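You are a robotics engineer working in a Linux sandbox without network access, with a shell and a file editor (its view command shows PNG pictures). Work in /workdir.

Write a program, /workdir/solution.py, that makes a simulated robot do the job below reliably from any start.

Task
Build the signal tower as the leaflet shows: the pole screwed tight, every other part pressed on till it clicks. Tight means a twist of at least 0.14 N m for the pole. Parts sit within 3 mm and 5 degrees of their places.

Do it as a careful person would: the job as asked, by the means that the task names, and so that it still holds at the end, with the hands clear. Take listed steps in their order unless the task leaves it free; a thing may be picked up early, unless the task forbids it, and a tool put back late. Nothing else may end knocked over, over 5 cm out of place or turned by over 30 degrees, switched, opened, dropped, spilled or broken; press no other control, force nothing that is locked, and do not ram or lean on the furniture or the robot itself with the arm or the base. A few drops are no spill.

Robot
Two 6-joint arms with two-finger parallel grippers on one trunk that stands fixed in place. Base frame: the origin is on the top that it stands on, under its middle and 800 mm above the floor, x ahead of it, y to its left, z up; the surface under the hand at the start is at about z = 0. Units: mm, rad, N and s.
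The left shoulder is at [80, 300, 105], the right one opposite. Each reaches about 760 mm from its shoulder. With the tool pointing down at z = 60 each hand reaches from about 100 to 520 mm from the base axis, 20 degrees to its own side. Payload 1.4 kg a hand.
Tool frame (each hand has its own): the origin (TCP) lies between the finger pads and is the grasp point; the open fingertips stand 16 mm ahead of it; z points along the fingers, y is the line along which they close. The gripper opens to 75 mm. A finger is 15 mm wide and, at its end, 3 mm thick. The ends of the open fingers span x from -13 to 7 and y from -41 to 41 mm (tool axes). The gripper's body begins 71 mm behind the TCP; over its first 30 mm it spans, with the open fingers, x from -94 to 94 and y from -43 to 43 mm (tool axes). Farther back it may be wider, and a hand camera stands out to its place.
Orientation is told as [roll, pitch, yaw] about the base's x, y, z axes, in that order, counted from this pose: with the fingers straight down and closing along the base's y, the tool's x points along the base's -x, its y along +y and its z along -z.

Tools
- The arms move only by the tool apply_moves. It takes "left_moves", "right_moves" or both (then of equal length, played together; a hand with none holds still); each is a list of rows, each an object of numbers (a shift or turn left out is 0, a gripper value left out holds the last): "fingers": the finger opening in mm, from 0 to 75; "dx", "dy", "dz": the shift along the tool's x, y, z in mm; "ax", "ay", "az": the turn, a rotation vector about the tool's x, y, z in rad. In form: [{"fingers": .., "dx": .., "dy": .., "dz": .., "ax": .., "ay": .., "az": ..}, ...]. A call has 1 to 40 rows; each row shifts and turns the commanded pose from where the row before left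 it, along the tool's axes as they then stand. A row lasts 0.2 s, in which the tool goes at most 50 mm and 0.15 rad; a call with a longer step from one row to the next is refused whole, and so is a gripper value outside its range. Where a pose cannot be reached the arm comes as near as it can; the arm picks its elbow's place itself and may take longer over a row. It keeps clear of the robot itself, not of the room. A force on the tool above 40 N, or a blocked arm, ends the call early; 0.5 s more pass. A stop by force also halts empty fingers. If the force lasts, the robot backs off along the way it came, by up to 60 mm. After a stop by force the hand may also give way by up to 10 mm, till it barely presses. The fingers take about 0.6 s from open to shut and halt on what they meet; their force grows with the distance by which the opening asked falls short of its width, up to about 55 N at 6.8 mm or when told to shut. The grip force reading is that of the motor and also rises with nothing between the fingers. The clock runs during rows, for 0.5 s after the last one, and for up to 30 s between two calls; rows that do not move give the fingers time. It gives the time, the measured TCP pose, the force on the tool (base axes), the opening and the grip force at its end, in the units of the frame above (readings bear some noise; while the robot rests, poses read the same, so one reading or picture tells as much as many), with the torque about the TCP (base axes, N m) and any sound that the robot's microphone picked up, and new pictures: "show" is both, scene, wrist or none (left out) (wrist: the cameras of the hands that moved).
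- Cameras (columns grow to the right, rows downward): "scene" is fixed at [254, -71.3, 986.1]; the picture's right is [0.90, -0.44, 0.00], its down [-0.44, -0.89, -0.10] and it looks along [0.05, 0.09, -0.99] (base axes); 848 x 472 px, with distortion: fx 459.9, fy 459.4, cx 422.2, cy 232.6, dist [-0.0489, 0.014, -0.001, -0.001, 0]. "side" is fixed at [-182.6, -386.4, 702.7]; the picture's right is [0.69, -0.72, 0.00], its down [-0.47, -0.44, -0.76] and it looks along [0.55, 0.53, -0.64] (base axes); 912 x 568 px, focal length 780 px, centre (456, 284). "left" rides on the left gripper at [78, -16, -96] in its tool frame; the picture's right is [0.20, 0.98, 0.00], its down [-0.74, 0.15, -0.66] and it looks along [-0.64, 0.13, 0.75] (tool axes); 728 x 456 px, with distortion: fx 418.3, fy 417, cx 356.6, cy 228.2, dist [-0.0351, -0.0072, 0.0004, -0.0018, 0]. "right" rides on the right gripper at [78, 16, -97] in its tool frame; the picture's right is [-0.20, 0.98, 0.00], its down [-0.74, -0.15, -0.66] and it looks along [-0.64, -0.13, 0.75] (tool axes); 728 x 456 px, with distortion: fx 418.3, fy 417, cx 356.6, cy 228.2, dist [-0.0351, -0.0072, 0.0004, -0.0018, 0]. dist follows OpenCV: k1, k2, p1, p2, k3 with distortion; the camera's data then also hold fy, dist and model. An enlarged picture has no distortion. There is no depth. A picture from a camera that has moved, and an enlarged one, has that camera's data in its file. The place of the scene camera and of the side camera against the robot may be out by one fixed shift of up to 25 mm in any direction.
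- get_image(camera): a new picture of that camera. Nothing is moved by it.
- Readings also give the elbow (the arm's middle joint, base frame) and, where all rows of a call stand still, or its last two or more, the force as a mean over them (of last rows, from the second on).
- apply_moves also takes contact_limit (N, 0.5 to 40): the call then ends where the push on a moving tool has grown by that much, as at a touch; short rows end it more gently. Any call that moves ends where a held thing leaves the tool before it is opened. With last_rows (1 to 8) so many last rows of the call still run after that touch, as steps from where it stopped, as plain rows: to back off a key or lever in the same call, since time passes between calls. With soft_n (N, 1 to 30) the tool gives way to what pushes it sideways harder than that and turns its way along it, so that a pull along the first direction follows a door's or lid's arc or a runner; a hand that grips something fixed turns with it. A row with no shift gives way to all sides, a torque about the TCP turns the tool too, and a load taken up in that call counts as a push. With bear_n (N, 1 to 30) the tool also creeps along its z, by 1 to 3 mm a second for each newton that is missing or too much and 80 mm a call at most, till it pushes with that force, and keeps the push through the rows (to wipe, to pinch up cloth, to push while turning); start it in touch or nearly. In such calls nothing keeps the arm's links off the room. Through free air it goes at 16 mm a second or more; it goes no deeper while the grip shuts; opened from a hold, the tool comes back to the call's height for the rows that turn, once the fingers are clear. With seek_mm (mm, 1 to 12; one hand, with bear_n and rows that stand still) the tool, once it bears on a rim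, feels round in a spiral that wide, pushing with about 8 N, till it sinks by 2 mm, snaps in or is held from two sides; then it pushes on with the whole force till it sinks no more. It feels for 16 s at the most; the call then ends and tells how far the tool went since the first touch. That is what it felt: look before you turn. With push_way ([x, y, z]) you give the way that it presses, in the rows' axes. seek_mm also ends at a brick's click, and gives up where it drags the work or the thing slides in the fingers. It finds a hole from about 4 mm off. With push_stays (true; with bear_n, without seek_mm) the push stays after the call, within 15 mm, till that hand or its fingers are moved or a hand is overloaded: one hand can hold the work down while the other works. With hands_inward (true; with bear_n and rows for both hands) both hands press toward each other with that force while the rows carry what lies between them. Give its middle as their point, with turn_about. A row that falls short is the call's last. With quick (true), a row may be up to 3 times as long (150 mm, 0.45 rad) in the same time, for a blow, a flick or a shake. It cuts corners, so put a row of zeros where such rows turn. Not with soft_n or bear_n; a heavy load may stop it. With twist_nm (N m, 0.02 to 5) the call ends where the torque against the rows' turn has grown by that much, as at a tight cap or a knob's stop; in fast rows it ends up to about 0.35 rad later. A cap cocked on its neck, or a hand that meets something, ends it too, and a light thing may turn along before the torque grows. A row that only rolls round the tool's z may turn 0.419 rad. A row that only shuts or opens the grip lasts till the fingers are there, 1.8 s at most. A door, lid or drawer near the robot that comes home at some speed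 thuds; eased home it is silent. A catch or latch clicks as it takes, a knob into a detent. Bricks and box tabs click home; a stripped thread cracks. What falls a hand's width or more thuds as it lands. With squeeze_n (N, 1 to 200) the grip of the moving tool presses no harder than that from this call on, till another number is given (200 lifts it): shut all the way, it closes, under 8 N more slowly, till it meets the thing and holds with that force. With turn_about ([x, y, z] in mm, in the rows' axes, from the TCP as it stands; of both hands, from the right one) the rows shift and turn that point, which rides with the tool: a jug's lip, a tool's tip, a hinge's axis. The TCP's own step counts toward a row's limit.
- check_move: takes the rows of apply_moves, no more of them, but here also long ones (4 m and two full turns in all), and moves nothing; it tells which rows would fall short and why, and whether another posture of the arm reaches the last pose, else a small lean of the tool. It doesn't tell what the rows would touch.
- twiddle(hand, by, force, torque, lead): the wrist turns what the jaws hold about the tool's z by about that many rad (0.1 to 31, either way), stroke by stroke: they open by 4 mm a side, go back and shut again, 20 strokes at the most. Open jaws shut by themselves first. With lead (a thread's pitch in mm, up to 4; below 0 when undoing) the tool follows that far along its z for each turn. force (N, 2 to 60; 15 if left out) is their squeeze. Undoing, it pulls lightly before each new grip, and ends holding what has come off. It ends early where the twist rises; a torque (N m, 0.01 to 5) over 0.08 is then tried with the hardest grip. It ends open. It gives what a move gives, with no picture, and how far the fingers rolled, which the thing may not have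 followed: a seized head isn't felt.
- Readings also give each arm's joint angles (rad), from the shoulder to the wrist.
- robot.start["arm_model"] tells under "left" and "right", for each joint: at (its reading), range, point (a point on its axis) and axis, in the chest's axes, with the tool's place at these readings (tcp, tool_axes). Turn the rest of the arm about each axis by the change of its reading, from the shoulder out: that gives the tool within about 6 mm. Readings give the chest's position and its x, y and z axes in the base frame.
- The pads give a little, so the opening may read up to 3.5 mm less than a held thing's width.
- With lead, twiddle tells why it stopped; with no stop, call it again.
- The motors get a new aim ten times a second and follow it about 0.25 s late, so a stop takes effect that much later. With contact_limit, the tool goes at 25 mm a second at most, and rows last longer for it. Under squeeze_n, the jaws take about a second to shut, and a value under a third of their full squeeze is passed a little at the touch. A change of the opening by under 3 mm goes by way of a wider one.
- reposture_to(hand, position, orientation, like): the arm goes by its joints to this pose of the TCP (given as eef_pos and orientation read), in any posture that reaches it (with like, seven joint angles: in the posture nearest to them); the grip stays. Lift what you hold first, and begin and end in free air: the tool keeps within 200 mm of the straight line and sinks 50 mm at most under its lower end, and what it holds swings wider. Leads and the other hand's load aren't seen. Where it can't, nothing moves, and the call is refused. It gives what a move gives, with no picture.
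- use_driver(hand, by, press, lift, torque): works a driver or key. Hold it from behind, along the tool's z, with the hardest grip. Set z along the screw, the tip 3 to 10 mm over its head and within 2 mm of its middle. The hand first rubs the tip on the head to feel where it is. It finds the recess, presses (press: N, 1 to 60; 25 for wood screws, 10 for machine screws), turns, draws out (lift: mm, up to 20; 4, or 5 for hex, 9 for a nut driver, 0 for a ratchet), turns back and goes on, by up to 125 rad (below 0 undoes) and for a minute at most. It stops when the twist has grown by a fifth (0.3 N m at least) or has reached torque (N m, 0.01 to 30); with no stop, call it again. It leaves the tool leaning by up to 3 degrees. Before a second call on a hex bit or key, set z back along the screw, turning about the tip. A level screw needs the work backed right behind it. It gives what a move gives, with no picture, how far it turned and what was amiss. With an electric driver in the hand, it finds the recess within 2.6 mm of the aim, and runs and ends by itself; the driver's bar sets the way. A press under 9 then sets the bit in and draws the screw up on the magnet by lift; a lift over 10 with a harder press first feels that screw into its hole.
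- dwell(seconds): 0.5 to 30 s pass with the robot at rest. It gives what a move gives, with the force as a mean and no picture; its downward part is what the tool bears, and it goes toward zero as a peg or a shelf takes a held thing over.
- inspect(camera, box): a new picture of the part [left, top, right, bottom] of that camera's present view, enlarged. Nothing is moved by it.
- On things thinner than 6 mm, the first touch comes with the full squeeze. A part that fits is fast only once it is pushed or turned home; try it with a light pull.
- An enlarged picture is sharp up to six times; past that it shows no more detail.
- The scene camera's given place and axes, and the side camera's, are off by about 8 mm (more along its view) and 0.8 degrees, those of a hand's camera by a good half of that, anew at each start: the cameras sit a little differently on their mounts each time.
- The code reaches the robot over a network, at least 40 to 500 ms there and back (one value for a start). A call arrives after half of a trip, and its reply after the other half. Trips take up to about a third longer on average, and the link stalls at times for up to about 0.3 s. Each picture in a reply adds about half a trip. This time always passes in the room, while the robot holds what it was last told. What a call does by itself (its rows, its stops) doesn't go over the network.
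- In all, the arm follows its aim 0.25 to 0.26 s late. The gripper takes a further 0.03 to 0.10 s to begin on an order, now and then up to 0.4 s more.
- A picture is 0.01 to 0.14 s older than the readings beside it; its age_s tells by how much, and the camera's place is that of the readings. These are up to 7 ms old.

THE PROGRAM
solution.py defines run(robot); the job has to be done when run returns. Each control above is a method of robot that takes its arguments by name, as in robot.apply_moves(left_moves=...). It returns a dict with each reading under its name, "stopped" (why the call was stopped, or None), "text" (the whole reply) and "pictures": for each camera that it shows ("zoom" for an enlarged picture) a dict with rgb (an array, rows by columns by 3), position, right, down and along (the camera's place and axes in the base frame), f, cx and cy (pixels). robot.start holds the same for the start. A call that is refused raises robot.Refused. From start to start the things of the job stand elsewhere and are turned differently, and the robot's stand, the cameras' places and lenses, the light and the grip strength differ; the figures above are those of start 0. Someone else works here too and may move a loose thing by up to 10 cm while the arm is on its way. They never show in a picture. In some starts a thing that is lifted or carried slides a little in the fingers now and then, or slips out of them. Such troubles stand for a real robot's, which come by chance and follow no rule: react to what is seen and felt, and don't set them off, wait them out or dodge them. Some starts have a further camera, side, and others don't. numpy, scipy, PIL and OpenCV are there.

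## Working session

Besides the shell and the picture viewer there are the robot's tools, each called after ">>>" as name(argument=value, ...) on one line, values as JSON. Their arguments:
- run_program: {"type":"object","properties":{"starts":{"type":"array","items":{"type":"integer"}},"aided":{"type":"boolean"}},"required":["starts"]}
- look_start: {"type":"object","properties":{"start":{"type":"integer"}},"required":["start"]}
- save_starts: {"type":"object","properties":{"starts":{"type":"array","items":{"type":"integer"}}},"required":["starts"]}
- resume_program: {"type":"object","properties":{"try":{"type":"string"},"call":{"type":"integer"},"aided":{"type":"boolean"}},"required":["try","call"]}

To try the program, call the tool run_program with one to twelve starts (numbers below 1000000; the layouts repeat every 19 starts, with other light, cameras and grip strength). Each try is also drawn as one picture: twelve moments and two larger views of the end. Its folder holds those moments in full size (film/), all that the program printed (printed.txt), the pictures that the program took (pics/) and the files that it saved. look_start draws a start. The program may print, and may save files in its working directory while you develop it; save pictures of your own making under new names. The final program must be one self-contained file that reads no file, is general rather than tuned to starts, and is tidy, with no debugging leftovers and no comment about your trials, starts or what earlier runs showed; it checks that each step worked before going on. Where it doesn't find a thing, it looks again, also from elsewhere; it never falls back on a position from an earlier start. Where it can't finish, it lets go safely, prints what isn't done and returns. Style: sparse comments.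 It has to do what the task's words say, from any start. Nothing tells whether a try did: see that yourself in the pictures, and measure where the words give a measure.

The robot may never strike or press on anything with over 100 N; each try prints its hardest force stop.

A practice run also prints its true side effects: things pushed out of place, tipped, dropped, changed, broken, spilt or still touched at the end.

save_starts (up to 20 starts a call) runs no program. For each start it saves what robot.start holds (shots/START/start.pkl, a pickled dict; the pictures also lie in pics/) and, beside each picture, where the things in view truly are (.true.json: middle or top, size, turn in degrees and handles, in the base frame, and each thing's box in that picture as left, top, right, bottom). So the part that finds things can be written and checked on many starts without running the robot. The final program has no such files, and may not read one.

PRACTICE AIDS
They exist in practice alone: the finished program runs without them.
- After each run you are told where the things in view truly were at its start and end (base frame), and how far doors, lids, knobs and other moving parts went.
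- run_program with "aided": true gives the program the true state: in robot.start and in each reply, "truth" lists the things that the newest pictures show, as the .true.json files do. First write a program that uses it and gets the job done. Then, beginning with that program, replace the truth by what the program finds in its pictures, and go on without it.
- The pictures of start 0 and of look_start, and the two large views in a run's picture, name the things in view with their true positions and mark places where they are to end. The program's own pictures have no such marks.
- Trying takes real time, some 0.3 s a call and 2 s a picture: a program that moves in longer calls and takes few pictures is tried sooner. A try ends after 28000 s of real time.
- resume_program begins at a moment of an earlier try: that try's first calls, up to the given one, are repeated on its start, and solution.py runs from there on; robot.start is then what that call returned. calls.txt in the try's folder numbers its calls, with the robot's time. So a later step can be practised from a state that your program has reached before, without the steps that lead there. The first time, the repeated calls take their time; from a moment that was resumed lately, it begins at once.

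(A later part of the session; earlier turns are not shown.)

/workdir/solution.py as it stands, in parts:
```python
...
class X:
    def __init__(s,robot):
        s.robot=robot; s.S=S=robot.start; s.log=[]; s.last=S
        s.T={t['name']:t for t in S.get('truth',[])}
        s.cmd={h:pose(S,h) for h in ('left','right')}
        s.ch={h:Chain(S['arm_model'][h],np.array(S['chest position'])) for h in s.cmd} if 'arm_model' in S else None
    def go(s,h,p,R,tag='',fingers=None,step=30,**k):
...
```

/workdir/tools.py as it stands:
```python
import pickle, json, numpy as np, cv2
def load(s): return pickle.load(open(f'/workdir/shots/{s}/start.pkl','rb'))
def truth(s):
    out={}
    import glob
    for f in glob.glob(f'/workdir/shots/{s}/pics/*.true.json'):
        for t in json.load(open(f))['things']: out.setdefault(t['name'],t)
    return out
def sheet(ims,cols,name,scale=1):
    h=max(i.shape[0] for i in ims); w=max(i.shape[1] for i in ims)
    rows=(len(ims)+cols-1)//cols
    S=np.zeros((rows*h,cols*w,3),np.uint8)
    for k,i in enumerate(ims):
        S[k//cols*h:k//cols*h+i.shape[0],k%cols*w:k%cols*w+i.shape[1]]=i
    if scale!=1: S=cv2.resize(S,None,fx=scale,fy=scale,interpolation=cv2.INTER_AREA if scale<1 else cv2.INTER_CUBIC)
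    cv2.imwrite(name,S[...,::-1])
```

```bash
cd /workdir
cat > src/a_geometry.py <<'E'
"""Builds the signal tower: screws the pole onto the foot, then presses the other parts on in the leaflet's order."""
from dataclasses import dataclass

import cv2
import numpy as np
from scipy import ndimage
from scipy.optimize import least_squares
from scipy.spatial.transform import Rotation

UP = np.array([0., 0, 1])
DOWN = np.diag([-1., 1, -1])


def unit(v):
    return v / np.maximum(np.linalg.norm(v, axis=-1, keepdims=True), 1e-9)


def rot(v):
    return Rotation.from_rotvec(v).as_matrix()


def rotvec(R):
    return Rotation.from_matrix(R).as_rotvec()


def about(axis, angle):
    return rot(np.multiply.outer(angle, np.eye(3)[axis]))


def heading(angle):
    return np.stack([np.cos(angle), np.sin(angle), 0 * angle], -1)


def frame_of(axis):
    x = unit(np.cross([0., 1, 0] if abs(axis[1]) < .9 else [1., 0, 0], axis))
    return np.array([x, np.cross(axis, x), axis]).T


def degrees_between(a, b):
    return np.degrees(np.arccos(np.clip(a @ b, -1, 1)))


def upright(axis):
    """The shortest turn that brings axis to the vertical."""
    return rot(unit(np.cross(axis, UP)) * np.radians(degrees_between(axis, UP)))


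# ---------------------------------------------------------------- kinematics

class Chain:
    """One arm. Joint angles: swing, shoulder, elbow, wrist pitch, wrist side, roll."""
    LOW = np.array([-2.3, -1.3, .42, -1.536, -1.4, -2.059])
    HIGH = np.array([2.3, 2., 2.95, 1.536, 1.4, 2.059])
    OFFSET, UPPER, FORE, BEND, WRIST = 20., 264., np.hypot(245, 60), np.arctan2(60, 245), 74.
    TOOL = np.array([44., 0, 166.3])

    def __init__(self, base):
        self.base = base

    def links(self, q):
        """Shoulder, elbow, wrist, the crossing of the last two axes, TCP; and the tool's axes."""
        out = heading(q[..., 0])
        def along(angle):
            return out * np.sin(angle)[..., None] + UP * np.cos(angle)[..., None]
        pitch = q[..., 1] + q[..., 2] + q[..., 3]
        shoulder = self.base + self.OFFSET * out
        elbow = shoulder + self.UPPER * along(q[..., 1])
        wrist = elbow + self.FORE * along(q[..., 1] + q[..., 2] - self.BEND)
        cross = wrist + self.WRIST * along(pitch)
        R = about(2, q[..., 0]) @ about(1, pitch - np.pi) @ about(0, q[..., 4]) @ about(2, q[..., 5]) @ DOWN
        return shoulder, elbow, wrist, cross, cross + R @ self.TOOL, R

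    def pose(self, q):
        return self.links(q)[4:]

    def joints(self, p, R):
        """Joint angles of tool poses, NaN where they are out of reach."""
        w = p - R @ self.TOOL - self.base
        swing = np.arctan2(w[..., 1], w[..., 0])
        M = about(2, -swing) @ R @ DOWN
        pitch = np.arctan2(M[..., 0, 2], M[..., 2, 2]) + np.pi
        r = np.hypot(w[..., 0], w[..., 1]) - self.OFFSET - self.WRIST * np.sin(pitch)
        z = w[..., 2] - self.WRIST * np.cos(pitch)
        c = (r ** 2 + z ** 2 - self.UPPER ** 2 - self.FORE ** 2) / (2 * self.UPPER * self.FORE)
        knee = np.arccos(np.where(abs(c) < 1, c, np.nan))
        lift = np.arctan2(r, z) - np.arctan2(self.FORE * np.sin(knee), self.UPPER + self.FORE * np.cos(knee))
        return np.stack([swing, lift, knee + self.BEND, pitch - lift - knee - self.BEND,
                         -np.arcsin(np.clip(M[..., 1, 2], -1, 1)), np.arctan2(M[..., 1, 0], M[..., 1, 1])], -1)

    def jacobian(self, q, point):
        """Motion of a point that rides with the tool (rows 0 to 2) and its turn (rows 3 to 5) for each joint."""
        shoulder, elbow, wrist, cross, _, R = self.links(q)
        side = heading(q[0] + np.pi / 2)
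        axes = np.array([UP, side, side, side, np.cross(side, unit(wrist - cross)), -R[:, 2]])
        return np.c_[np.cross(axes, point - np.array([self.base, shoulder, elbow, wrist, cross, cross])), axes].T
E
cat > t1.py <<'E'
exec(open('src/a_geometry.py').read())
from tools import *
np.set_printoptions(precision=4,suppress=True,linewidth=180)
S,log=pickle.load(open('runs/004_start9/log.pkl','rb'))
for t,h,r in log[:40:3]:
    if 'left_eef_pos' not in r: continue
    for h,s in (('left',1),('right',-1)):
        c=Chain(np.array([60,300*s,105.])); R=Rotation.from_euler('xyz',r[h+'_orientation']).as_matrix()@DOWN
        q=c.joints(np.array(r[h+'_eef_pos']),R); j=np.array(r[h+'_joint angles'])[[0,1,3,4,5,6]]
        print(h,q-(j-[0,0,0,0,np.pi/2,0])*[-s,1,1,1,s,s], np.abs(c.pose(q)[0]-r[h+'_eef_pos']).max().round(6))
J=c.jacobian(q,c.pose(q)[0])
print(max(np.abs(np.r_[c.pose(q+1e-6*e)[0]-c.pose(q)[0],rotvec(c.pose(q+1e-6*e)[1]@c.pose(q)[1].T)]/1e-6-J[:,i]).max() for i,e in enumerate(np.eye(6))))
E
python3 t1.py | tail -12
```

```text
right [ 0.0001 -0.0007  0.0001  0.0003 -0.0024 -0.0015] 0.0
left [-0.0004 -0.0011 -0.0011  0.0004 -0.0004  0.0013] 0.0
right [ 0.0012  0.0002 -0.0022  0.0016 -0.0034 -0.002 ] 0.0
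left [-0.0015  0.0004 -0.0025  0.0017  0.0003  0.0014] 0.0
right [ 0.0012  0.0001 -0.0017  0.0013 -0.0034 -0.002 ] 0.0
left [-0.0019 -0.0019  0.0005 -0.0008  0.0008  0.0018] 0.0
right [ 0.     -0.0001 -0.0005  0.0004 -0.0005 -0.0012] 0.0
left [-0.0001 -0.0022  0.0009 -0.001   0.0008  0.002 ] 0.0
right [-0.     -0.0008 -0.0008  0.0004 -0.0005 -0.0012] 0.0
left [ 0.0001 -0.0007  0.0009 -0.0001 -0.0016 -0.0001] 0.0
right [ 0.0006  0.0015 -0.0017  0.0019  0.0009 -0.0015] 0.0
0.00014062418279081612
```

```bash
cd /workdir; cat > src/b_shapes.py <<'E'


# ---------------------------------------------------------------- shapes

class Shape:
    """A round part: its outline (radius, height) from bottom to top, and the circles that show on it.

    A circle is (radius, height, and the slopes in degrees of the two faces that must look at the camera).
    """

    def __init__(self, outline, circles):
        self.outline = np.array(outline, float)
        self.circles = np.array(circles, float)
        self.radius, self.height = self.outline.max(0)
        d = unit(np.diff(self.outline, axis=0))
        self.normals = np.c_[d[:, 1], -d[:, 0]]

    def inside(self, X, margin):
        z = X[..., 2]
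        r = np.interp(z, self.outline[1:-1, 1], self.outline[1:-1, 0])
        return (z > -margin) & (z < self.height + margin) & (np.hypot(X[..., 0], X[..., 1]) < r + margin)

    def edges(self, eye, step):
        """Points and tangents of the edges seen from eye, all in the shape's own frame."""
        rho, facing = np.hypot(eye[0], eye[1]), np.arctan2(eye[1], eye[0])
        X, T = [], []

        def ring(r, z, keep):
            n = max(12, int(2 * np.pi * r / step))
            a = (np.arange(n) + .5) * 2 * np.pi / n
            a = facing + a[keep(unit(np.c_[rho * np.cos(a) - r, np.full(n, eye[2] - z)]))]
            X.append(r * heading(a) + z * UP)
            T.append(heading(a + np.pi / 2))

        for (r, z), a, b in zip(self.outline[1:-1], self.normals[:-1], self.normals[1:]):
            if a[0] * b[1] > a[1] * b[0]:
                ring(r, z, lambda v: (v @ a) * (v @ b) < 0)
        for r, z, *slopes in self.circles:
            ring(r, z, lambda v: (v @ heading(np.radians(slopes))[:, :2].T).min(1) > .05)
        for p, q, n in zip(self.outline[:-1], self.outline[1:], self.normals):
            count = int(np.linalg.norm(q - p) / step + .3)
            c = (p[0] - n[1] * (eye[2] - p[1]) / n[0]) / rho if n[0] > .3 else 2
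            if count and abs(c) < 1:
                s = p + np.outer((np.arange(count) + .5) / count, q - p)
                for out in heading(facing + np.arccos(c) * np.array([-1, 1])):
                    X.append(s[:, :1] * out + s[:, 1:] * UP)
                    T.append(np.tile(n[0] * UP - n[1] * out, (count, 1)))
        X, T = np.vstack(X), np.vstack(T)
        depths = np.geomspace(1.5, 2 * self.radius + self.height, 14)[:, None]
        seen = ~self.inside(X[:, None] + unit(eye - X)[:, None] * depths, -.25).any(1)
        return X[seen], T[seen]


FOOT = Shape([(0, 0), (60, 0), (60, 14), (59.4, 15.4), (58, 16), (5.8, 19.6), (5.8, 33), (5, 34), (0, 34)],
             [(5.1, 34, 40, 90), (5.8, 19.6, 0, 80)])
POLE = Shape([(0, 0), (12.5, 0), (12.5, 49.5), (12, 50), (9, 50), (9, 60.5), (7.5, 62), (0, 62)],
             [(12.5, 14, 0, 0), (12.3, 49.8, 0, 90), (7.5, 62, 45, 90), (12.5, 0, -90, 0), (6.5, 0, -90, -90)])
TERMINAL = Shape([(0, 0), (25, 0), (25, 31), (24, 32), (21.5, 32), (21.5, 36.5), (20, 38), (0, 38)],
                 [(8, 38, 90, 90), (5.7, 38, 90, 90), (21.5, 36.5, 0, 45), (25, 31, 0, 45)])
LENS = Shape([(0, 0), (24.8, 0), (24.8, 41), (24, 42), (21.5, 42), (21.5, 46.5), (20, 48), (0, 48)],
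             [(8, 48, 90, 90), (5.7, 48, 90, 90), (24.8, 0, -90, 0)])
LAMP = Shape([(0, 0), (3.2, 0), (4.5, 1.3), (4.5, 9), (8.5, 9), (8.5, 30), (7.5, 31), (0, 31)],
             [(8.2, 30.7, 0, 90), (8.5, 9, -90, 0)])
COVER = Shape([(0, 0), (25, 0), (25, 15), (24.4, 16.4), (23, 17), (0, 17)], [(24.4, 16.4, 0, 90)])


@dataclass
class Pose:
    """Where a round part is: the middle of its underside, and its axis."""
    p: np.ndarray
    axis: np.ndarray

    def at(self, height):
        return self.p + height * self.axis

    def out_of(self, p, R):
        return Pose(p + R @ self.p, R @ self.axis)

    def within(self, p, R):
        return Pose((self.p - p) @ R, self.axis @ R)

    @property
    def tilt(self):
        return degrees_between(self.axis, UP)


def solid(shape, pose, margin=1.):
    return lambda X: shape.inside((X - pose.p) @ frame_of(pose.axis), margin)


# Along the tool's z: the x of a finger's slanted edge, and the finger's thickness. Its straight edge is at x = 7.
FINGER_Z = np.array([-71., -55, -42, -35, -20, 0, 16])
FINGER_X = np.array([-96., -94, -66, -55, -39, -17, -6])
FINGER_THICK = np.array([30., 30, 28, 24, 16, 9, 3])
FINGER_EDGE = 7.


def in_fingers(X, opening, margin):
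    x, y, z = X[..., 0], abs(X[..., 1]) - opening / 2, X[..., 2]
    return ((z < FINGER_Z[-1] + margin) & (x < FINGER_EDGE + margin) & (x > np.interp(z, FINGER_Z, FINGER_X) - margin)
            & (y > -margin) & (y < np.interp(z, FINGER_Z, FINGER_THICK) + margin))
E
cat > src/c_vision.py <<'E'


# ---------------------------------------------------------------- vision

def camera_pose(picture):
    u, _, v = np.linalg.svd(np.array([picture["right"], picture["down"], picture["along"]]).T)
    return np.array(picture["position"], float), u @ v


class View:
    """An undistorted picture, the place of its camera, and the solids known to block its sight."""

    def __init__(self, picture, t, R, blockers=()):
        self.t, self.R, self.blockers = t, R, list(blockers)
        self.rgb = picture["rgb"]
        self.f = np.array([picture["f"], picture.get("fy", picture["f"])])
        self.c = np.array([picture["cx"], picture["cy"]])
        if np.any(picture.get("dist", 0)):
            K = np.array([[self.f[0], 0, self.c[0]], [0, self.f[1], self.c[1]], [0, 0, 1]])
            self.rgb = cv2.undistort(self.rgb, K, np.array(picture["dist"], float))
        self.size = np.array(self.rgb.shape[1::-1])
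        self.tone = cv2.GaussianBlur(np.sqrt(self.rgb.astype(np.float32) + 10), (0, 0), .8)
        gx, gy = cv2.Sobel(self.tone, -1, 1, 0) / 8, cv2.Sobel(self.tone, -1, 0, 1) / 8
        self.grain = np.dstack([(gx * gx - gy * gy).sum(2), 2 * (gx * gy).sum(2)])
        self.grain /= (gx * gx + gy * gy).sum(2, keepdims=True) + .01

    def project(self, X):
        c = (X - self.t) @ self.R
        return self.f * c[..., :2] / np.maximum(c[..., 2:], 1) + self.c

    def ray(self, u):
        return np.concatenate([(u - self.c) / self.f, np.ones(u.shape[:-1] + (1,))], -1) @ self.R.T

    def on_level(self, u, z):
        d = self.ray(u)
        return self.t + d * (z - self.t[2]) / np.minimum(d[..., 2:], -.05)

    def scale(self, X):
        return self.f[0] / max((X - self.t) @ self.R[:, 2], 1)

    def holds(self, u, margin=4):
        return ((u > margin) & (u < self.size - margin)).all(-1)

    def sees(self, X):
        seen = self.holds(self.project(X))
        rays = X[:, None] + unit(self.t - X)[:, None] * np.r_[0:60:2., 60:260:4.][:, None]
        ahead = (rays - self.t) @ self.R[:, 2] > 20
        for blocker in self.blockers:
            seen &= ~(blocker(rays) & ahead).any(1)
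        return seen

    def trace(self, X, T):
        """Picture points and picture normals of edge points with tangents."""
        u = self.project(X)
        d = unit(self.project(X + .1 * T) - u)
        return u, np.c_[-d[:, 1], d[:, 0]]

    def outline(self, shape, pose, step):
        F = frame_of(pose.axis)
        X, T = shape.edges((self.t - pose.p) @ F, step)
        return X @ F.T + pose.p, T @ F.T

    def snap(self, u, n, reach):
        """Offset along n from u to the likeliest edge, and that edge's strength."""
        s = np.arange(-np.ceil(reach) - 1, np.ceil(reach) + 1.01, .5)
        across = u[:, None] + n[:, None] * s[:, None]
        t = np.c_[-n[:, 1], n[:, 0]][:, None]
        line = np.mean([cv2.remap(self.tone, (across + k * t).astype(np.float32), None, cv2.INTER_LINEAR,
                                  borderMode=cv2.BORDER_REPLICATE) for k in (-1.5, 0, 1.5)], 0)
        g = np.linalg.norm(line[:, 2:] - line[:, :-2], axis=2)
        before, g, after, s = g[:, :-2], g[:, 1:-1], g[:, 2:], s[2:-2]
        peak = (g >= after) & (g > before)
        best = np.arange(len(u)), (peak * g / (g + .4) * np.exp(-.8 * (s / reach) ** 2)).argmax(1)
        a, b, c, peak = before[best], g[best], after[best], peak[best]
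        return s[best[1]] + peak * .25 * (a - c) / np.minimum(a - 2 * b + c, -1e-6), b * peak

    def pull(self, X, n):
        """How far the picture of each point X moves along n for a shift of X."""
        c = (X - self.t) @ self.R
        return np.c_[n * self.f, -(n * self.f * c[:, :2]).sum(1) / c[:, 2]] / c[:, 2:] @ self.R.T


def robust_step(J, off, strength, reach, prior, prior_off):
    x = np.zeros(J.shape[1])
    for _ in range(5):
        w = strength ** 2 / (strength ** 2 + .02) / (1 + ((off - J @ x) / (.35 * reach)) ** 2) * 60 / len(off) / reach ** 2
        x = np.linalg.solve((J.T * w) @ J + prior, J.T @ (w * off) + prior @ prior_off)
    return x


def fit(view, shape, pose, reach=2.5, prior=None, spread=(30., 30., 30.), tilt_spread=20.):
    """Pulls the shape's edges onto the picture's. Gives the pose and the share of its edges that were found."""
    prior, half, k = prior or pose, shape.height / 2, view.scale(pose.at(shape.height / 2))
    weight = np.diag(np.r_[spread, np.radians([tilt_spread] * 2)] ** -2.)
    for mm in np.r_[np.geomspace(reach, .5, 7), .4, .4]:
        X, T = view.outline(shape, pose, max(.7, 4 / k))
        seen = view.sees(X)
        if seen.sum() < max(12, .25 * len(X)):
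            return pose, 0.
        X, T, F, px = X[seen], T[seen], frame_of(pose.axis), max(mm * k, 1.5)
        u, n = view.trace(X, T)
        off, strength = view.snap(u, n, px)
        a = view.pull(X, n)
        x = robust_step(np.c_[a, np.cross(X - pose.at(half), a) @ F[:, :2]], off, strength, px, weight,
                        np.r_[prior.at(half) - pose.at(half), np.cross(pose.axis, prior.axis) @ F[:, :2]])
        axis = rot(F[:, :2] @ x[3:]) @ pose.axis
        pose = Pose(pose.at(half) + x[:3] - half * axis, axis)
    return pose, float(np.mean((strength > .1) & (abs(off) < max(.8, .3 * k))))


def slide(view, shape, poses, radius, blur=1.):
    """Slides the outline of each pose over the picture by up to radius mm. Gives (match, pose), best first."""
    middle = poses[0].at(shape.height / 2)
    zoom = min(1., 1.2 / blur / view.scale(middle))
    k = zoom * view.scale(middle)
    m, pad = int(radius * k) + 1, int(k * (np.hypot(shape.radius, shape.height / 2) * 1.6 + 25))
    corner = view.project(middle) - (m + pad) / zoom
    patch = cv2.warpAffine(view.grain, np.c_[np.eye(2), -corner], (int(2 * (m + pad) / zoom),) * 2)
    patch = cv2.GaussianBlur(cv2.resize(patch, (2 * (m + pad),) * 2, interpolation=cv2.INTER_AREA), (0, 0), .7 * blur * k)
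    found = []
    for pose in poses:
        u, n = view.trace(*view.outline(shape, pose, max(1.5, shape.radius / 8)))
        u = np.clip(np.round((u - corner + .5) * zoom - .5).astype(int) - m, 0, 2 * pad - 1)
        match = np.zeros((2 * m + 1, 2 * m + 1), np.float32)
        for (x, y), way in zip(u, np.c_[n[:, 0] ** 2 - n[:, 1] ** 2, 2 * n[:, 0] * n[:, 1]].astype(np.float32)):
            match += patch[y:y + 2 * m + 1, x:x + 2 * m + 1] @ way
        _, best, _, at = cv2.minMaxLoc(match)
        shift = view.R[:, :2] @ (np.array(at) - m) / zoom / view.scale(pose.at(shape.height / 2))
        found.append((best / len(u), Pose(pose.p + shift, pose.axis)))
    return sorted(found, key=lambda f: -f[0])


def refind(view, shape, pose, radius, depths=(0.,), **prior):
    """Finds a part that is within radius mm of pose and turned about alike."""
    sight = unit(pose.p - view.t)
    starts = slide(view, shape, [Pose(pose.p + d * sight, pose.axis) for d in depths], radius)
    return max((fit(view, shape, start, **prior) for _, start in starts[:2]), key=lambda f: f[1])
E
cat > src/d_arm.py <<'E'


# ---------------------------------------------------------------- arms

class Arm:
    """An arm with its calibration. Poses and joint angles are the true ones, unless they are called read."""
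    PLAY = np.array([.006, .012, -.011, .008, .008, .007])
    SHAKE = (1.9, -1.7, 1.45, -1.25, 1.05, -.85, .6, -.3, 0)

    def __init__(self, robot, name):
        self.robot, self.name = robot, name
        start = robot.start
        self.side = 1 if name == "left" else -1
        points = np.array(start["arm_model"][name]["point"]) + start["chest position"]
        self.chain = Chain(np.array([*points[0, :2], points[1, 2]]))
        self.offsets, self.mount_error, self.finger_error = np.zeros(6), np.zeros(6), np.zeros(3)
        self.take(start)
        self.aim, self.grip = self.read.copy(), 75.
        self.plain = start["pictures"][name]
        p, R = self.chain.pose(self.read)
        t, C = camera_pose(self.plain)
        self.mount = (t - p) @ R, R.T @ C

    def take(self, reply):
        R = Rotation.from_euler("xyz", reply[self.name + "_orientation"]).as_matrix() @ DOWN
        self.read = self.chain.joints(np.array(reply[self.name + "_eef_pos"]), R)
        self.opening = reply[self.name + "_opening"]
        self.reply = reply

    @property
    def q(self):
        return self.read + self.offsets

    def pose(self, q=None):
        """The frame of the fingers."""
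        p, R = self.chain.pose(self.q if q is None else q)
        return p + R @ self.finger_error, R

    def joints(self, p, R):
        return self.chain.joints(p - R @ self.finger_error, R)

    def room(self, q):
        """The distance to the nearest joint limit; negative or NaN where q can't be had."""
        both = np.stack([q, q - self.offsets])
        return np.minimum(both - Chain.LOW, Chain.HIGH - both).min((0, -1))

    def camera(self, q, error=None):
        error = self.mount_error if error is None else error
        p, R = self.chain.pose(q)
        C = R @ self.mount[1]
        return p + R @ self.mount[0] + C @ error[:3], C @ rot(error[3:])

    def view(self, picture):
        t, C = camera_pose(picture)
        R = C @ self.mount[1].T
        read = self.chain.joints(t - R @ self.mount[0], R)
        (p, R), opening = self.pose(read + self.offsets), self.opening
        view = View(picture, *self.camera(read + self.offsets), [lambda X: in_fingers((X - p) @ R, opening, 1.5)])
        view.read = read
        return view

    def look(self, at=None, half=None):
        """A picture of the hand's camera; with at, enlarged to about half mm around that point."""
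        if at is None:
            return self.view(self.robot.get_image(camera=self.name)["pictures"][self.name])
        t, C = self.camera(self.q)
        c, plain = (at - t) @ C, self.plain
        size = np.array(plain["rgb"].shape[1::-1])
        reach = size * np.clip(half * plain["f"] / c[2] / size[1], .09, .5)
        u = np.clip(plain["f"] * c[:2] / c[2] + [plain["cx"], plain["cy"]], reach, size - reach)
        box = np.r_[u - reach, u + reach].round().tolist()
        return self.view(self.robot.inspect(camera=self.name, box=box)["pictures"]["zoom"])

    def play(self, path, fingers=None, **options):
        """Sends one row for each posture of path. Gives the reason if the robot stopped short, else None."""
        self.grip = self.grip if fingers is None else fingers
        self.heard = ""
        for first in range(0, len(path), 40):
            aims = np.vstack([self.aim, np.array(path[first:first + 40]) - self.offsets])
            p, R = self.chain.pose(aims)
            steps = np.c_[np.einsum("nij,ni->nj", R[:-1], np.diff(p, axis=0)), rotvec(R[:-1].transpose(0, 2, 1) @ R[1:])]
            rows = [dict(zip(("dx", "dy", "dz", "ax", "ay", "az"), step.tolist())) for step in steps]
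            rows[0]["fingers"] = float(self.grip)
            self.take(self.robot.apply_moves(**{self.name + "_moves": rows}, **options))
            self.heard += self.reply["text"]
            self.aim = aims[-1]
            if self.reply["stopped"] or "out of reach" in self.reply["text"]:
                self.aim = self.read.copy()
                return self.reply["stopped"] or "out of reach"
        return None

    def between(self, a, b, step=35., turn=.135):
        """Postures from a (left out) to b, no more than a row apart."""
        p, R = self.chain.pose(np.linspace(a, b, 9))
        longest = max(np.linalg.norm(np.diff(p, axis=0), axis=1).max() / step,
                      np.linalg.norm(rotvec(R[:-1].transpose(0, 2, 1) @ R[1:]), axis=1).max() / turn)
        return list(np.linspace(a, b, int(8 * longest) + 2)[1:])

    def shake(self, q):
        """A dying wobble, after which friction leaves each joint at its aim instead of behind it."""
        return [q + k * self.PLAY for k in self.SHAKE]

    def go(self, stations, step=35., settle=False, **options):
        path = [self.aim + self.offsets]
        for q in stations:
            path += self.between(path[-1], q, step)
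        stop = self.play(path[1:] + (self.shake(path[-1]) if settle else []) + path[-1:], **options)
        if settle and not stop:
            self.aim += .7 * (self.read - self.aim)
        return stop

    def line(self, p, R, count=6):
        """Postures along the straight way from the present aim to a pose."""
        p0, R0 = self.pose(self.aim + self.offsets)
        s = np.arange(1, count + 1)[:, None] / count
        return self.joints(p0 + s * (p - p0), R0 @ rot(s * rotvec(R0.T @ R)))

    def fingers(self, opening, **options):
        return self.play([self.aim + self.offsets] * 3, opening, **options)


def calibrate(arms, sightings, foot):
    """Joint offsets and camera mounts from sightings (arm, read joints, the foot in the camera's frame). Gives the foot."""
    def misses(x):
        out = [(x[:2] - foot[:2]) / 30]
        for i, arm in enumerate(arms):
            offsets, error = x[2 + 12 * i:14 + 12 * i].reshape(2, 6)
            out += [offsets / .04, error / [3, 3, 6, .008, .008, .008]]
            for _, read, seen in (s for s in sightings if s[0] is arm):
                pose = seen.out_of(*arm.camera(read + offsets, error))
                out += [(pose.p - [*x[:2], 0]) / .8, pose.axis[:2] / .005]
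        return np.concatenate(out)

    x = least_squares(misses, np.r_[foot[:2], np.zeros(12 * len(arms))], loss="soft_l1", f_scale=2, x_scale="jac").x
    for i, arm in enumerate(arms):
        arm.offsets, arm.mount_error = x[2 + 12 * i:14 + 12 * i].reshape(2, 6)
    return np.array([*x[:2], 0])
E
cat > src/xbase.py <<'E'

import pickle
np.set_printoptions(precision=2,suppress=True,linewidth=160)
def ori(az,lean,roll=0): return about(2,np.radians(az))@about(1,-np.radians(lean))@DOWN@about(2,np.radians(roll))
LOG=[]
def extra(r): return [l for l in r['text'].split('\n') if not l.startswith(('left_','right_','time_s','chest','left joints','right joints','truth'))]
def note(a,tag):
    r=a.reply; h=a.name
    print(tag,r['time_s'],'p',a.pose()[0],'dq',np.round(1000*(a.aim-a.read)).astype(int),'F',r[h+'_wrist_force'],r[h+'_moment'],'open',r[h+'_opening'],r[h+'_gripper_force'],r['stopped'],extra(r) or '')
def keep(tag,v,*more):
    LOG.append((tag,dict(rgb=v.rgb,f=v.f[0],fy=v.f[1],cx=v.c[0],cy=v.c[1]),v.t,v.R,more)); pickle.dump(LOG,open('log.pkl','wb'))
def true(robot,name,cam='side'):
    r=robot.get_image(camera=cam); t=[t for t in r['truth'] if t['name']==name]
    return [(t['centre'],t['tilt'],t['yaw']) for t in t]
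def calib(robot,arms,foot):
    sight=[]
    for a in arms:
        d=foot-a.chain.base; az0=np.degrees(np.arctan2(d[1],d[0])); home=a.q.copy()
        for az,lean,roll,dist in [(0,15,0,270),(0,12,75,260),(0,35,0,330),(0,12,-75,260),(20,5,0,240),(-20,20,0,260)]:
            R=ori(az0+az,lean,roll); C=R@a.mount[1]; t=foot+10*UP-dist*C@unit(np.array([.02,-.26,1])); p=t-R@a.mount[0]; p[2]=max(p[2],115)
            q=a.joints(p,R)
            if not a.room(q)>.05: print('skip',az,lean,roll,q); continue
            a.go([q],settle=True); v=a.look()
            pose,sc=refind(v,FOOT,Pose(foot,UP),50,(-14,-7,0,7,14),reach=4)
            print('cal',a.name,pose.p-foot,np.degrees(pose.axis[:2]),sc); keep('cal',v,a.pose(),a.opening)
            if sc>.6: sight.append((a,v.read,pose.within(v.t,v.R)))
        a.go([home])
    f=calibrate(arms,sight,foot)
    for a in arms: print(a.name,np.degrees(a.offsets),a.mount_error[:3],np.degrees(a.mount_error[3:]))
    for a,read,seen in sight:
        P=seen.out_of(*a.camera(read+a.offsets)); print('  res',P.p-f,np.degrees(P.axis[:2]))
    print('foot',f,foot); return f
E
cat > src/x4.py <<'E'
def run(robot):
    T={t['name']:t for t in robot.start['truth']}
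    L,Rr=arms=[Arm(robot,h) for h in ('left','right')]
    foot=calib(robot,arms,np.array(T['tower foot']['centre'])-17*UP)
    print('STATE',repr([(a.offsets.round(5).tolist(),a.mount_error.round(5).tolist()) for a in arms]),foot.tolist())
    a=L
    a.go([a.joints(np.array([150,60,110.]),ori(-65,5))],settle=True)
    for f in (75,50,17,0):
        a.fingers(f); p,R=a.pose(); keep(f'tips{f}',a.look(p+R@[0,0,5],max(18,.38*f)),a.pose(),a.opening)
    for lean in (0,40):
        R=ori(-65,lean); p=np.array([150,60,30.]) if lean==0 else np.array([190,-30+130,30.])
        if lean: p=np.array([175,-20.,30]); R=ori(-70,lean); a.go([a.joints(p+90*UP,R)])
        a.go(a.line(p,R),settle=True); note(a,'hover')
        for z in (22,19,17,15,13,10,6,2,-3,-8,-3,2,10,17,30):
            p[2]=z; a.go(a.line(p,R,1)); note(a,f'z{z}'); LOG.append(('press',a.aim.copy(),a.read.copy(),a.reply['left_wrist_force'],a.reply['left_moment']))
        a.go(a.line(p+80*UP,R))
    pickle.dump(LOG,open('log.pkl','wb'))
E
cat > mk.sh <<'E'
#!/bin/bash
# mk.sh extra files...
cd /workdir; cat src/[a-w]_*.py "$@" > solution.py; python3 -m py_compile solution.py
E
chmod +x mk.sh; ./mk.sh src/xbase.py src/x4.py
```

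```text
(no output)
```

>>> run_program(starts=[11], aided=true)

```text
start 11: the program ran to its end; ended at 126 s after 70 calls; force stops 0; side effects: none; picture: runs/006_start11/film.png
truly, at the start (base frame, mm): tower foot middle [319.0, 33.0, 17.0], turned 96.0 degrees; pole middle [222.0, 282.0, 43.0], turned -176.0 degrees; terminal unit middle [303.0, 292.0, 31.0], turned -167.0 degrees; green plug-in lamp middle [366.0, 302.0, 28.0], turned 1.0 degrees; green lens middle [410.0, -88.0, 36.0], turned -26.0 degrees; yellow plug-in lamp middle [478.0, 237.0, 20.0], turned 93.0 degrees; yellow lens middle [440.0, 79.0, 24.0], turned -80.0 degrees; red plug-in lamp middle [486.0, 204.0, 28.0], turned -133.0 degrees; red lens middle [244.0, -109.0, 36.0], turned -48.0 degrees; top cover middle [333.0, 182.0, 21.0], turned 172.0 degrees; clear spacer middle [390.0, -295.0, 16.0], turned -90.0 degrees; clear spacer middle [390.0, -295.0, 9.0], turned -90.0 degrees; white diode module middle [390.0, -351.0, 25.0], turned -90.0 degrees; resistor module middle [363.0, -323.0, 10.0], turned 0.0 degrees; power lead middle [355.0, -250.0, 10.0]; two-stud link middle [465.0, -290.0, 8.0], turned -34.0 degrees
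truly, at the end (base frame, mm): tower foot middle [319.0, 33.0, 17.0], turned 96.0 degrees; pole middle [222.0, 282.0, 43.0], turned -176.0 degrees; terminal unit middle [303.0, 292.0, 31.0], turned -167.0 degrees; green plug-in lamp middle [366.0, 302.0, 28.0], turned 1.0 degrees; green lens middle [410.0, -88.0, 36.0], turned -26.0 degrees; yellow plug-in lamp middle [478.0, 237.0, 20.0], turned 93.0 degrees; yellow lens middle [440.0, 79.0, 24.0], turned -80.0 degrees; red plug-in lamp middle [486.0, 204.0, 28.0], turned -133.0 degrees; red lens middle [244.0, -109.0, 36.0], turned -48.0 degrees; top cover middle [333.0, 182.0, 21.0], turned 172.0 degrees; clear spacer middle [390.0, -295.0, 16.0], turned -90.0 degrees; clear spacer middle [391.0, -323.0, 16.0], turned -90.0 degrees; white diode module middle [390.0, -351.0, 25.0], turned -90.0 degrees; clear spacer middle [390.0, -295.0, 9.0], turned -90.0 degrees; resistor module middle [363.0, -323.0, 10.0], turned 0.0 degrees; power lead middle [355.0, -250.0, 10.0]
  35  27 -46   1  -3] F [0.3, -0.1, 10.9] [0.07, -0.02, -0.03] open 0.0 45.7 None 
z2 96.2 p [150.08  58.09  12.29] dq [  1  26  16 -27   1  -3] F [0.1, -0.9, 8.8] [0.08, 0.0, 0.0] open 0.0 46.6 None 
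z10 97.3 p [150.08  58.38  12.89] dq [ 1 12  1  1  1 -2] F [0.8, -0.3, 3.4] [0.04, 0.01, 0.0] open 0.0 46.0 None 
z17 98.3 p [148.25  62.6   14.46] dq [  2   0 -13   6   1  -2] F [0.6, 1.1, -0.4] [-0.01, -0.01, 0.02] open 0.0 46.0 None 
z30 99.4 p [148.34  64.22  25.18] dq [ -1  -3 -20  10   1  -1] F [-0.3, 0.6, -0.1] [0.01, -0.04, 0.02] open 0.0 46.1 None 
hover 107.3 p [175.83 -20.68  29.94] dq [-1 -1  1  0  1  1] F [0.4, -1.6, -0.4] [0.01, 0.01, 0.0] open 0.0 46.1 None 
z22 108.4 p [175.1  -21.61  27.02] dq [  2  10   9 -11   0   0] F [0.0, 0.5, 2.2] [0.01, 0.03, 0.0] open 0.0 46.0 None 
z19 109.5 p [174.97 -21.94  23.56] dq [  2   8  11 -12  -1  -1] F [0.4, 0.6, 0.0] [0.0, 0.02, -0.01] open 0.0 45.9 None 
z17 110.5 p [175.06 -21.29  21.58] dq [  2   9  11 -16  -1   0] F [-0.3, 0.7, 0.9] [0.03, 0.01, 0.02] open 0.0 45.8 None 
z15 111.6 p [175.24 -21.65  19.8 ] dq [  1   9  11 -14   0   0] F [-0.6, 0.3, 0.1] [0.05, 0.03, 0.02] open 0.0 46.3 None 
z13 112.7 p [175.02 -22.11  17.73] dq [  2   8  12 -13  -1  -1] F [-1.3, 0.0, 2.2] [0.09, 0.01, 0.01] open 0.0 45.6 None 
z10 113.9 p [174.91 -21.77  15.86] dq [  2  12  13 -19  -1  -1] F [-1.0, 2.8, 4.8] [0.06, 0.0, -0.01] open 0.0 45.3 None 
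z6 115.0 p [174.61 -21.87  15.66] dq [  3  23  21 -38  -2  -2] F [-1.3, 5.7, 10.3] [0.13, 0.02, 0.01] open 0.0 46.4 None 
z2 116.0 p [175.1  -21.64  15.38] dq [  2  36  24 -50  -1  -1] F [-2.5, 6.4, 13.3] [0.16, -0.02, 0.01] open 0.0 45.8 None 
z-3 117.1 p [175.58 -21.61  14.89] dq [  0  52  28 -65   0  -1] F [-3.7, 11.4, 19.1] [0.14, 0.01, 0.06] open 0.0 46.5 None 
z-8 118.1 p [175.48 -21.59  14.52] dq [  1  68  34 -84  -1  -1] F [-4.7, 13.8, 23.3] [0.16, 0.02, 0.0] open 0.0 45.7 None 
z-3 119.2 p [175.09 -21.71  14.91] dq [  2  54  25 -60  -1  -1] F [-2.9, 8.6, 16.5] [0.16, 0.02, 0.05] open 0.0 45.8 None 
z2 120.2 p [175.39 -21.51  15.2 ] dq [  0  40  15 -37   0   0] F [-2.1, 6.6, 10.8] [0.07, -0.03, 0.0] open 0.0 45.8 None 
z10 121.3 p [175.39 -21.22  15.59] dq [ 0 19 -2  1  0  1] F [-1.1, 2.3, 2.3] [-0.02, -0.04, 0.0] open 0.0 46.1 None 
z17 122.3 p [174.84 -19.56  16.14] dq [ 0  1 -7  9  0  0] F [-0.2, 0.0, -0.3] [-0.03, -0.02, 0.01] open 0.0 46.0 None 
z30 123.4 p [174.76 -16.48  24.88] dq [-3 -7 -9  1  1  2] F [-0.1, 1.1, -0.3] [-0.02, -0.02, 0.02] open 0.0 46.2 None
```

```bash
cd /workdir; cat runs/006*/printed.txt | head -64 | cut -c1-200
```

```text
cal left [-4.6  -3.61 -1.75] [3.66 2.47] 0.917098445595855
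cal left [-7.64 -7.93 -1.43] [3.01 2.39] 0.9458128078817734
cal left [-4.57 -5.37 -2.67] [3.73 2.36] 0.910828025477707
cal left [-8.   -0.09 -1.26] [3.11 2.91] 0.9162303664921466
cal left [-5.73 -1.56 -1.54] [2.63 2.81] 0.8911917098445595
cal left [-3.73 -6.52  0.99] [3.31 2.44] 0.9113300492610837
cal right [-5.04 -6.27  4.16] [1.72 0.58] 0.9146919431279621
cal right [-9.32  1.6   5.69] [ 1.89 -0.26] 0.9197860962566845
cal right [-4.96 -4.77 -1.66] [1.11 0.67] 0.8819875776397516
cal right [ 2.73 -5.58  5.94] [0.69 0.04] 0.9547738693467337
cal right [-2.57 -7.29  6.49] [ 1.13 -0.1 ] 0.9575471698113207
cal right [-7.33 -4.54  3.  ] [1.95 0.52] 0.9323671497584541
left [-0.84  0.16  1.14 -1.55  3.4  -2.66] [-2.89  0.49 -8.27] [-0.21 -0.13  0.2 ]
right [ 0.95  0.29  1.11 -1.96 -1.33 -0.45] [0.85 2.23 4.04] [-0.53  0.3   0.24]
  res [ 0.17  0.03 -0.04] [ 0.4  -0.06]
  res [-0.21  0.11  0.16] [0.05 0.05]
  res [ 1.35 -0.49  0.35] [-0.01 -0.17]
  res [-0.28  0.22 -0.09] [0.14 0.02]
  res [-0.81 -0.5  -0.13] [-0.25  0.4 ]
  res [ 0.    0.67 -0.  ] [ 0.   -0.14]
  res [ 0.42 -0.08  0.09] [0.28 0.2 ]
  res [-0.37  0.08 -0.27] [-0.05  0.03]
  res [ 0.89  0.18 -0.11] [-0.1   0.07]
  res [-0.3  -0.48  0.07] [-0.06 -0.01]
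  res [ 0.17 -0.1  -0.22] [-0.16 -0.39]
  res [-0.77  0.36  0.55] [0.29 0.04]
foot [320.31  37.07   0.  ] [319.  33.   0.]
STATE [([-0.01468, 0.00283, 0.01989, -0.02712, 0.05941, -0.04644], [-2.88962, 0.4893, -8.26985, -0.00361, -0.00234, 0.0034]), ([0.01653, 0.00507, 0.01946, -0.03425, -0.02325, -0.00791], [0.84925, 2.23
hover 83.7 p [149.15  59.93  30.95] dq [ 1  2 -1  0  0 -1] F [-0.8, 0.5, -0.2] [0.02, 0.02, 0.02] open 0.0 45.6 None 
z22 84.7 p [150.87  57.11  25.98] dq [ 0 10  7 -2  1 -2] F [0.0, -0.5, 0.0] [0.01, 0.01, 0.0] open 0.0 46.3 None 
z19 85.8 p [150.46  58.18  22.83] dq [ 1 12  5 -3 -1 -3] F [0.2, 0.2, 1.0] [0.03, 0.01, 0.01] open 0.0 46.4 None 
z17 86.8 p [150.75  57.7   21.44] dq [ 1 13  7 -4 -1 -2] F [0.3, -0.2, 0.1] [-0.01, 0.02, 0.02] open 0.0 45.7 None 
z15 87.9 p [150.33  57.54  18.76] dq [ 2 12  5 -1 -1 -4] F [0.1, 0.5, 1.2] [0.03, 0.0, -0.01] open 0.0 45.8 None 
z13 88.9 p [150.51  57.58  17.65] dq [ 1 14  6 -4  1 -2] F [-0.2, 0.1, 1.5] [0.01, 0.01, -0.01] open 0.0 46.2 None 
z10 90.0 p [150.09  57.74  14.09] dq [ 3 12  6 -4 -1 -5] F [-0.1, -0.7, 0.6] [0.0, 0.0, 0.01] open 0.0 46.1 None 
z6 91.0 p [149.99  57.86  12.81] dq [  3  19   9 -13  -1  -5] F [-0.9, -0.3, 4.8] [-0.01, 0.03, -0.01] open 0.0 45.9 None 
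z2 92.0 p [150.38  57.98  12.59] dq [  1  26  18 -28   1  -2] F [-0.6, -0.9, 7.4] [0.06, -0.02, -0.03] open 0.0 46.8 None 
z-3 93.1 p [150.27  57.88  12.29] dq [  1  35  28 -47   1  -3] F [-1.1, -0.1, 10.7] [0.06, 0.01, -0.06] open 0.0 45.8 None 
z-8 94.1 p [149.88  57.89  11.89] dq [  2  45  36 -66   1  -4] F [0.4, -1.3, 15.5] [0.08, 0.0, 0.0] open 0.0 46.8 None 
z-3 95.2 p [150.08  57.99  12.09] dq [  2  35  27 -46   1  -3] F [0.3, -0.1, 10.9] [0.07, -0.02, -0.03] open 0.0 45.7 None 
z2 96.2 p [150.08  58.09  12.29] dq [  1  26  16 -27   1  -3] F [0.1, -0.9, 8.8] [0.08, 0.0, 0.0] open 0.0 46.6 None 
z10 97.3 p [150.08  58.38  12.89] dq [ 1 12  1  1  1 -2] F [0.8, -0.3, 3.4] [0.04, 0.01, 0.0] open 0.0 46.0 None 
z17 98.3 p [148.25  62.6   14.46] dq [  2   0 -13   6   1  -2] F [0.6, 1.1, -0.4] [-0.01, -0.01, 0.02] open 0.0 46.0 None 
z30 99.4 p [148.34  64.22  25.18] dq [ -1  -3 -20  10   1  -1] F [-0.3, 0.6, -0.1] [0.01, -0.04, 0.02] open 0.0 46.1 None 
hover 107.3 p [175.83 -20.68  29.94] dq [-1 -1  1  0  1  1] F [0.4, -1.6, -0.4] [0.01, 0.01, 0.0] open 0.0 46.1 None 
z22 108.4 p [175.1  -21.61  27.02] dq [  2  10   9 -11   0   0] F [0.0, 0.5, 2.2] [0.01, 0.03, 0.0] open 0.0 46.0 None 
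z19 109.5 p [174.97 -21.94  23.56] dq [  2   8  11 -12  -1  -1] F [0.4, 0.6, 0.0] [0.0, 0.02, -0.01] open 0.0 45.9 None 
z17 110.5 p [175.06 -21.29  21.58] dq [  2   9  11 -16  -1   0] F [-0.3, 0.7, 0.9] [0.03, 0.01, 0.02] open 0.0 45.8 None 
z15 111.6 p [175.24 -21.65  19.8 ] dq [  1   9  11 -14   0   0] F [-0.6, 0.3, 0.1] [0.05, 0.03, 0.02] open 0.0 46.3 None 
z13 112.7 p [175.02 -22.11  17.73] dq [  2   8  12 -13  -1  -1] F [-1.3, 0.0, 2.2] [0.09, 0.01, 0.01] open 0.0 45.6 None 
z10 113.9 p [174.91 -21.77  15.86] dq [  2  12  13 -19  -1  -1] F [-1.0, 2.8, 4.8] [0.06, 0.0, -0.01] open 0.0 45.3 None 
z6 115.0 p [174.61 -21.87  15.66] dq [  3  23  21 -38  -2  -2] F [-1.3, 5.7, 10.3] [0.13, 0.02, 0.01] open 0.0 46.4 None 
z2 116.0 p [175.1  -21.64  15.38] dq [  2  36  24 -50  -1  -1] F [-2.5, 6.4, 13.3] [0.16, -0.02, 0.01] open 0.0 45.8 None 
z-3 117.1 p [175.58 -21.61  14.89] dq [  0  52  28 -65   0  -1] F [-3.7, 11.4, 19.1] [0.14, 0.01, 0.06] open 0.0 46.5 None 
z-8 118.1 p [175.48 -21.59  14.52] dq [  1  68  34 -84  -1  -1] F [-4.7, 13.8, 23.3] [0.16, 0.02, 0.0] open 0.0 45.7 None 
z-3 119.2 p [175.09 -21.71  14.91] dq [  2  54  25 -60  -1  -1] F [-2.9, 8.6, 16.5] [0.16, 0.02, 0.05] open 0.0 45.8 None 
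z2 120.2 p [175.39 -21.51  15.2 ] dq [  0  40  15 -37   0   0] F [-2.1, 6.6, 10.8] [0.07, -0.03, 0.0] open 0.0 45.8 None 
z10 121.3 p [175.39 -21.22  15.59] dq [ 0 19 -2  1  0  1] F [-1.1, 2.3, 2.3] [-0.02, -0.04, 0.0] open 0.0 46.1 None 
z17 122.3 p [174.84 -19.56  16.14] dq [ 0  1 -7  9  0  0] F [-0.2, 0.0, -0.3] [-0.03, -0.02, 0.01] open 0.0 46.0 None 
z30 123.4 p [174.76 -16.48  24.88] dq [-3 -7 -9  1  1  2] F [-0.1, 1.1, -0.3] [-0.02, -0.02, 0.02] open 0.0 46.2 None 
```

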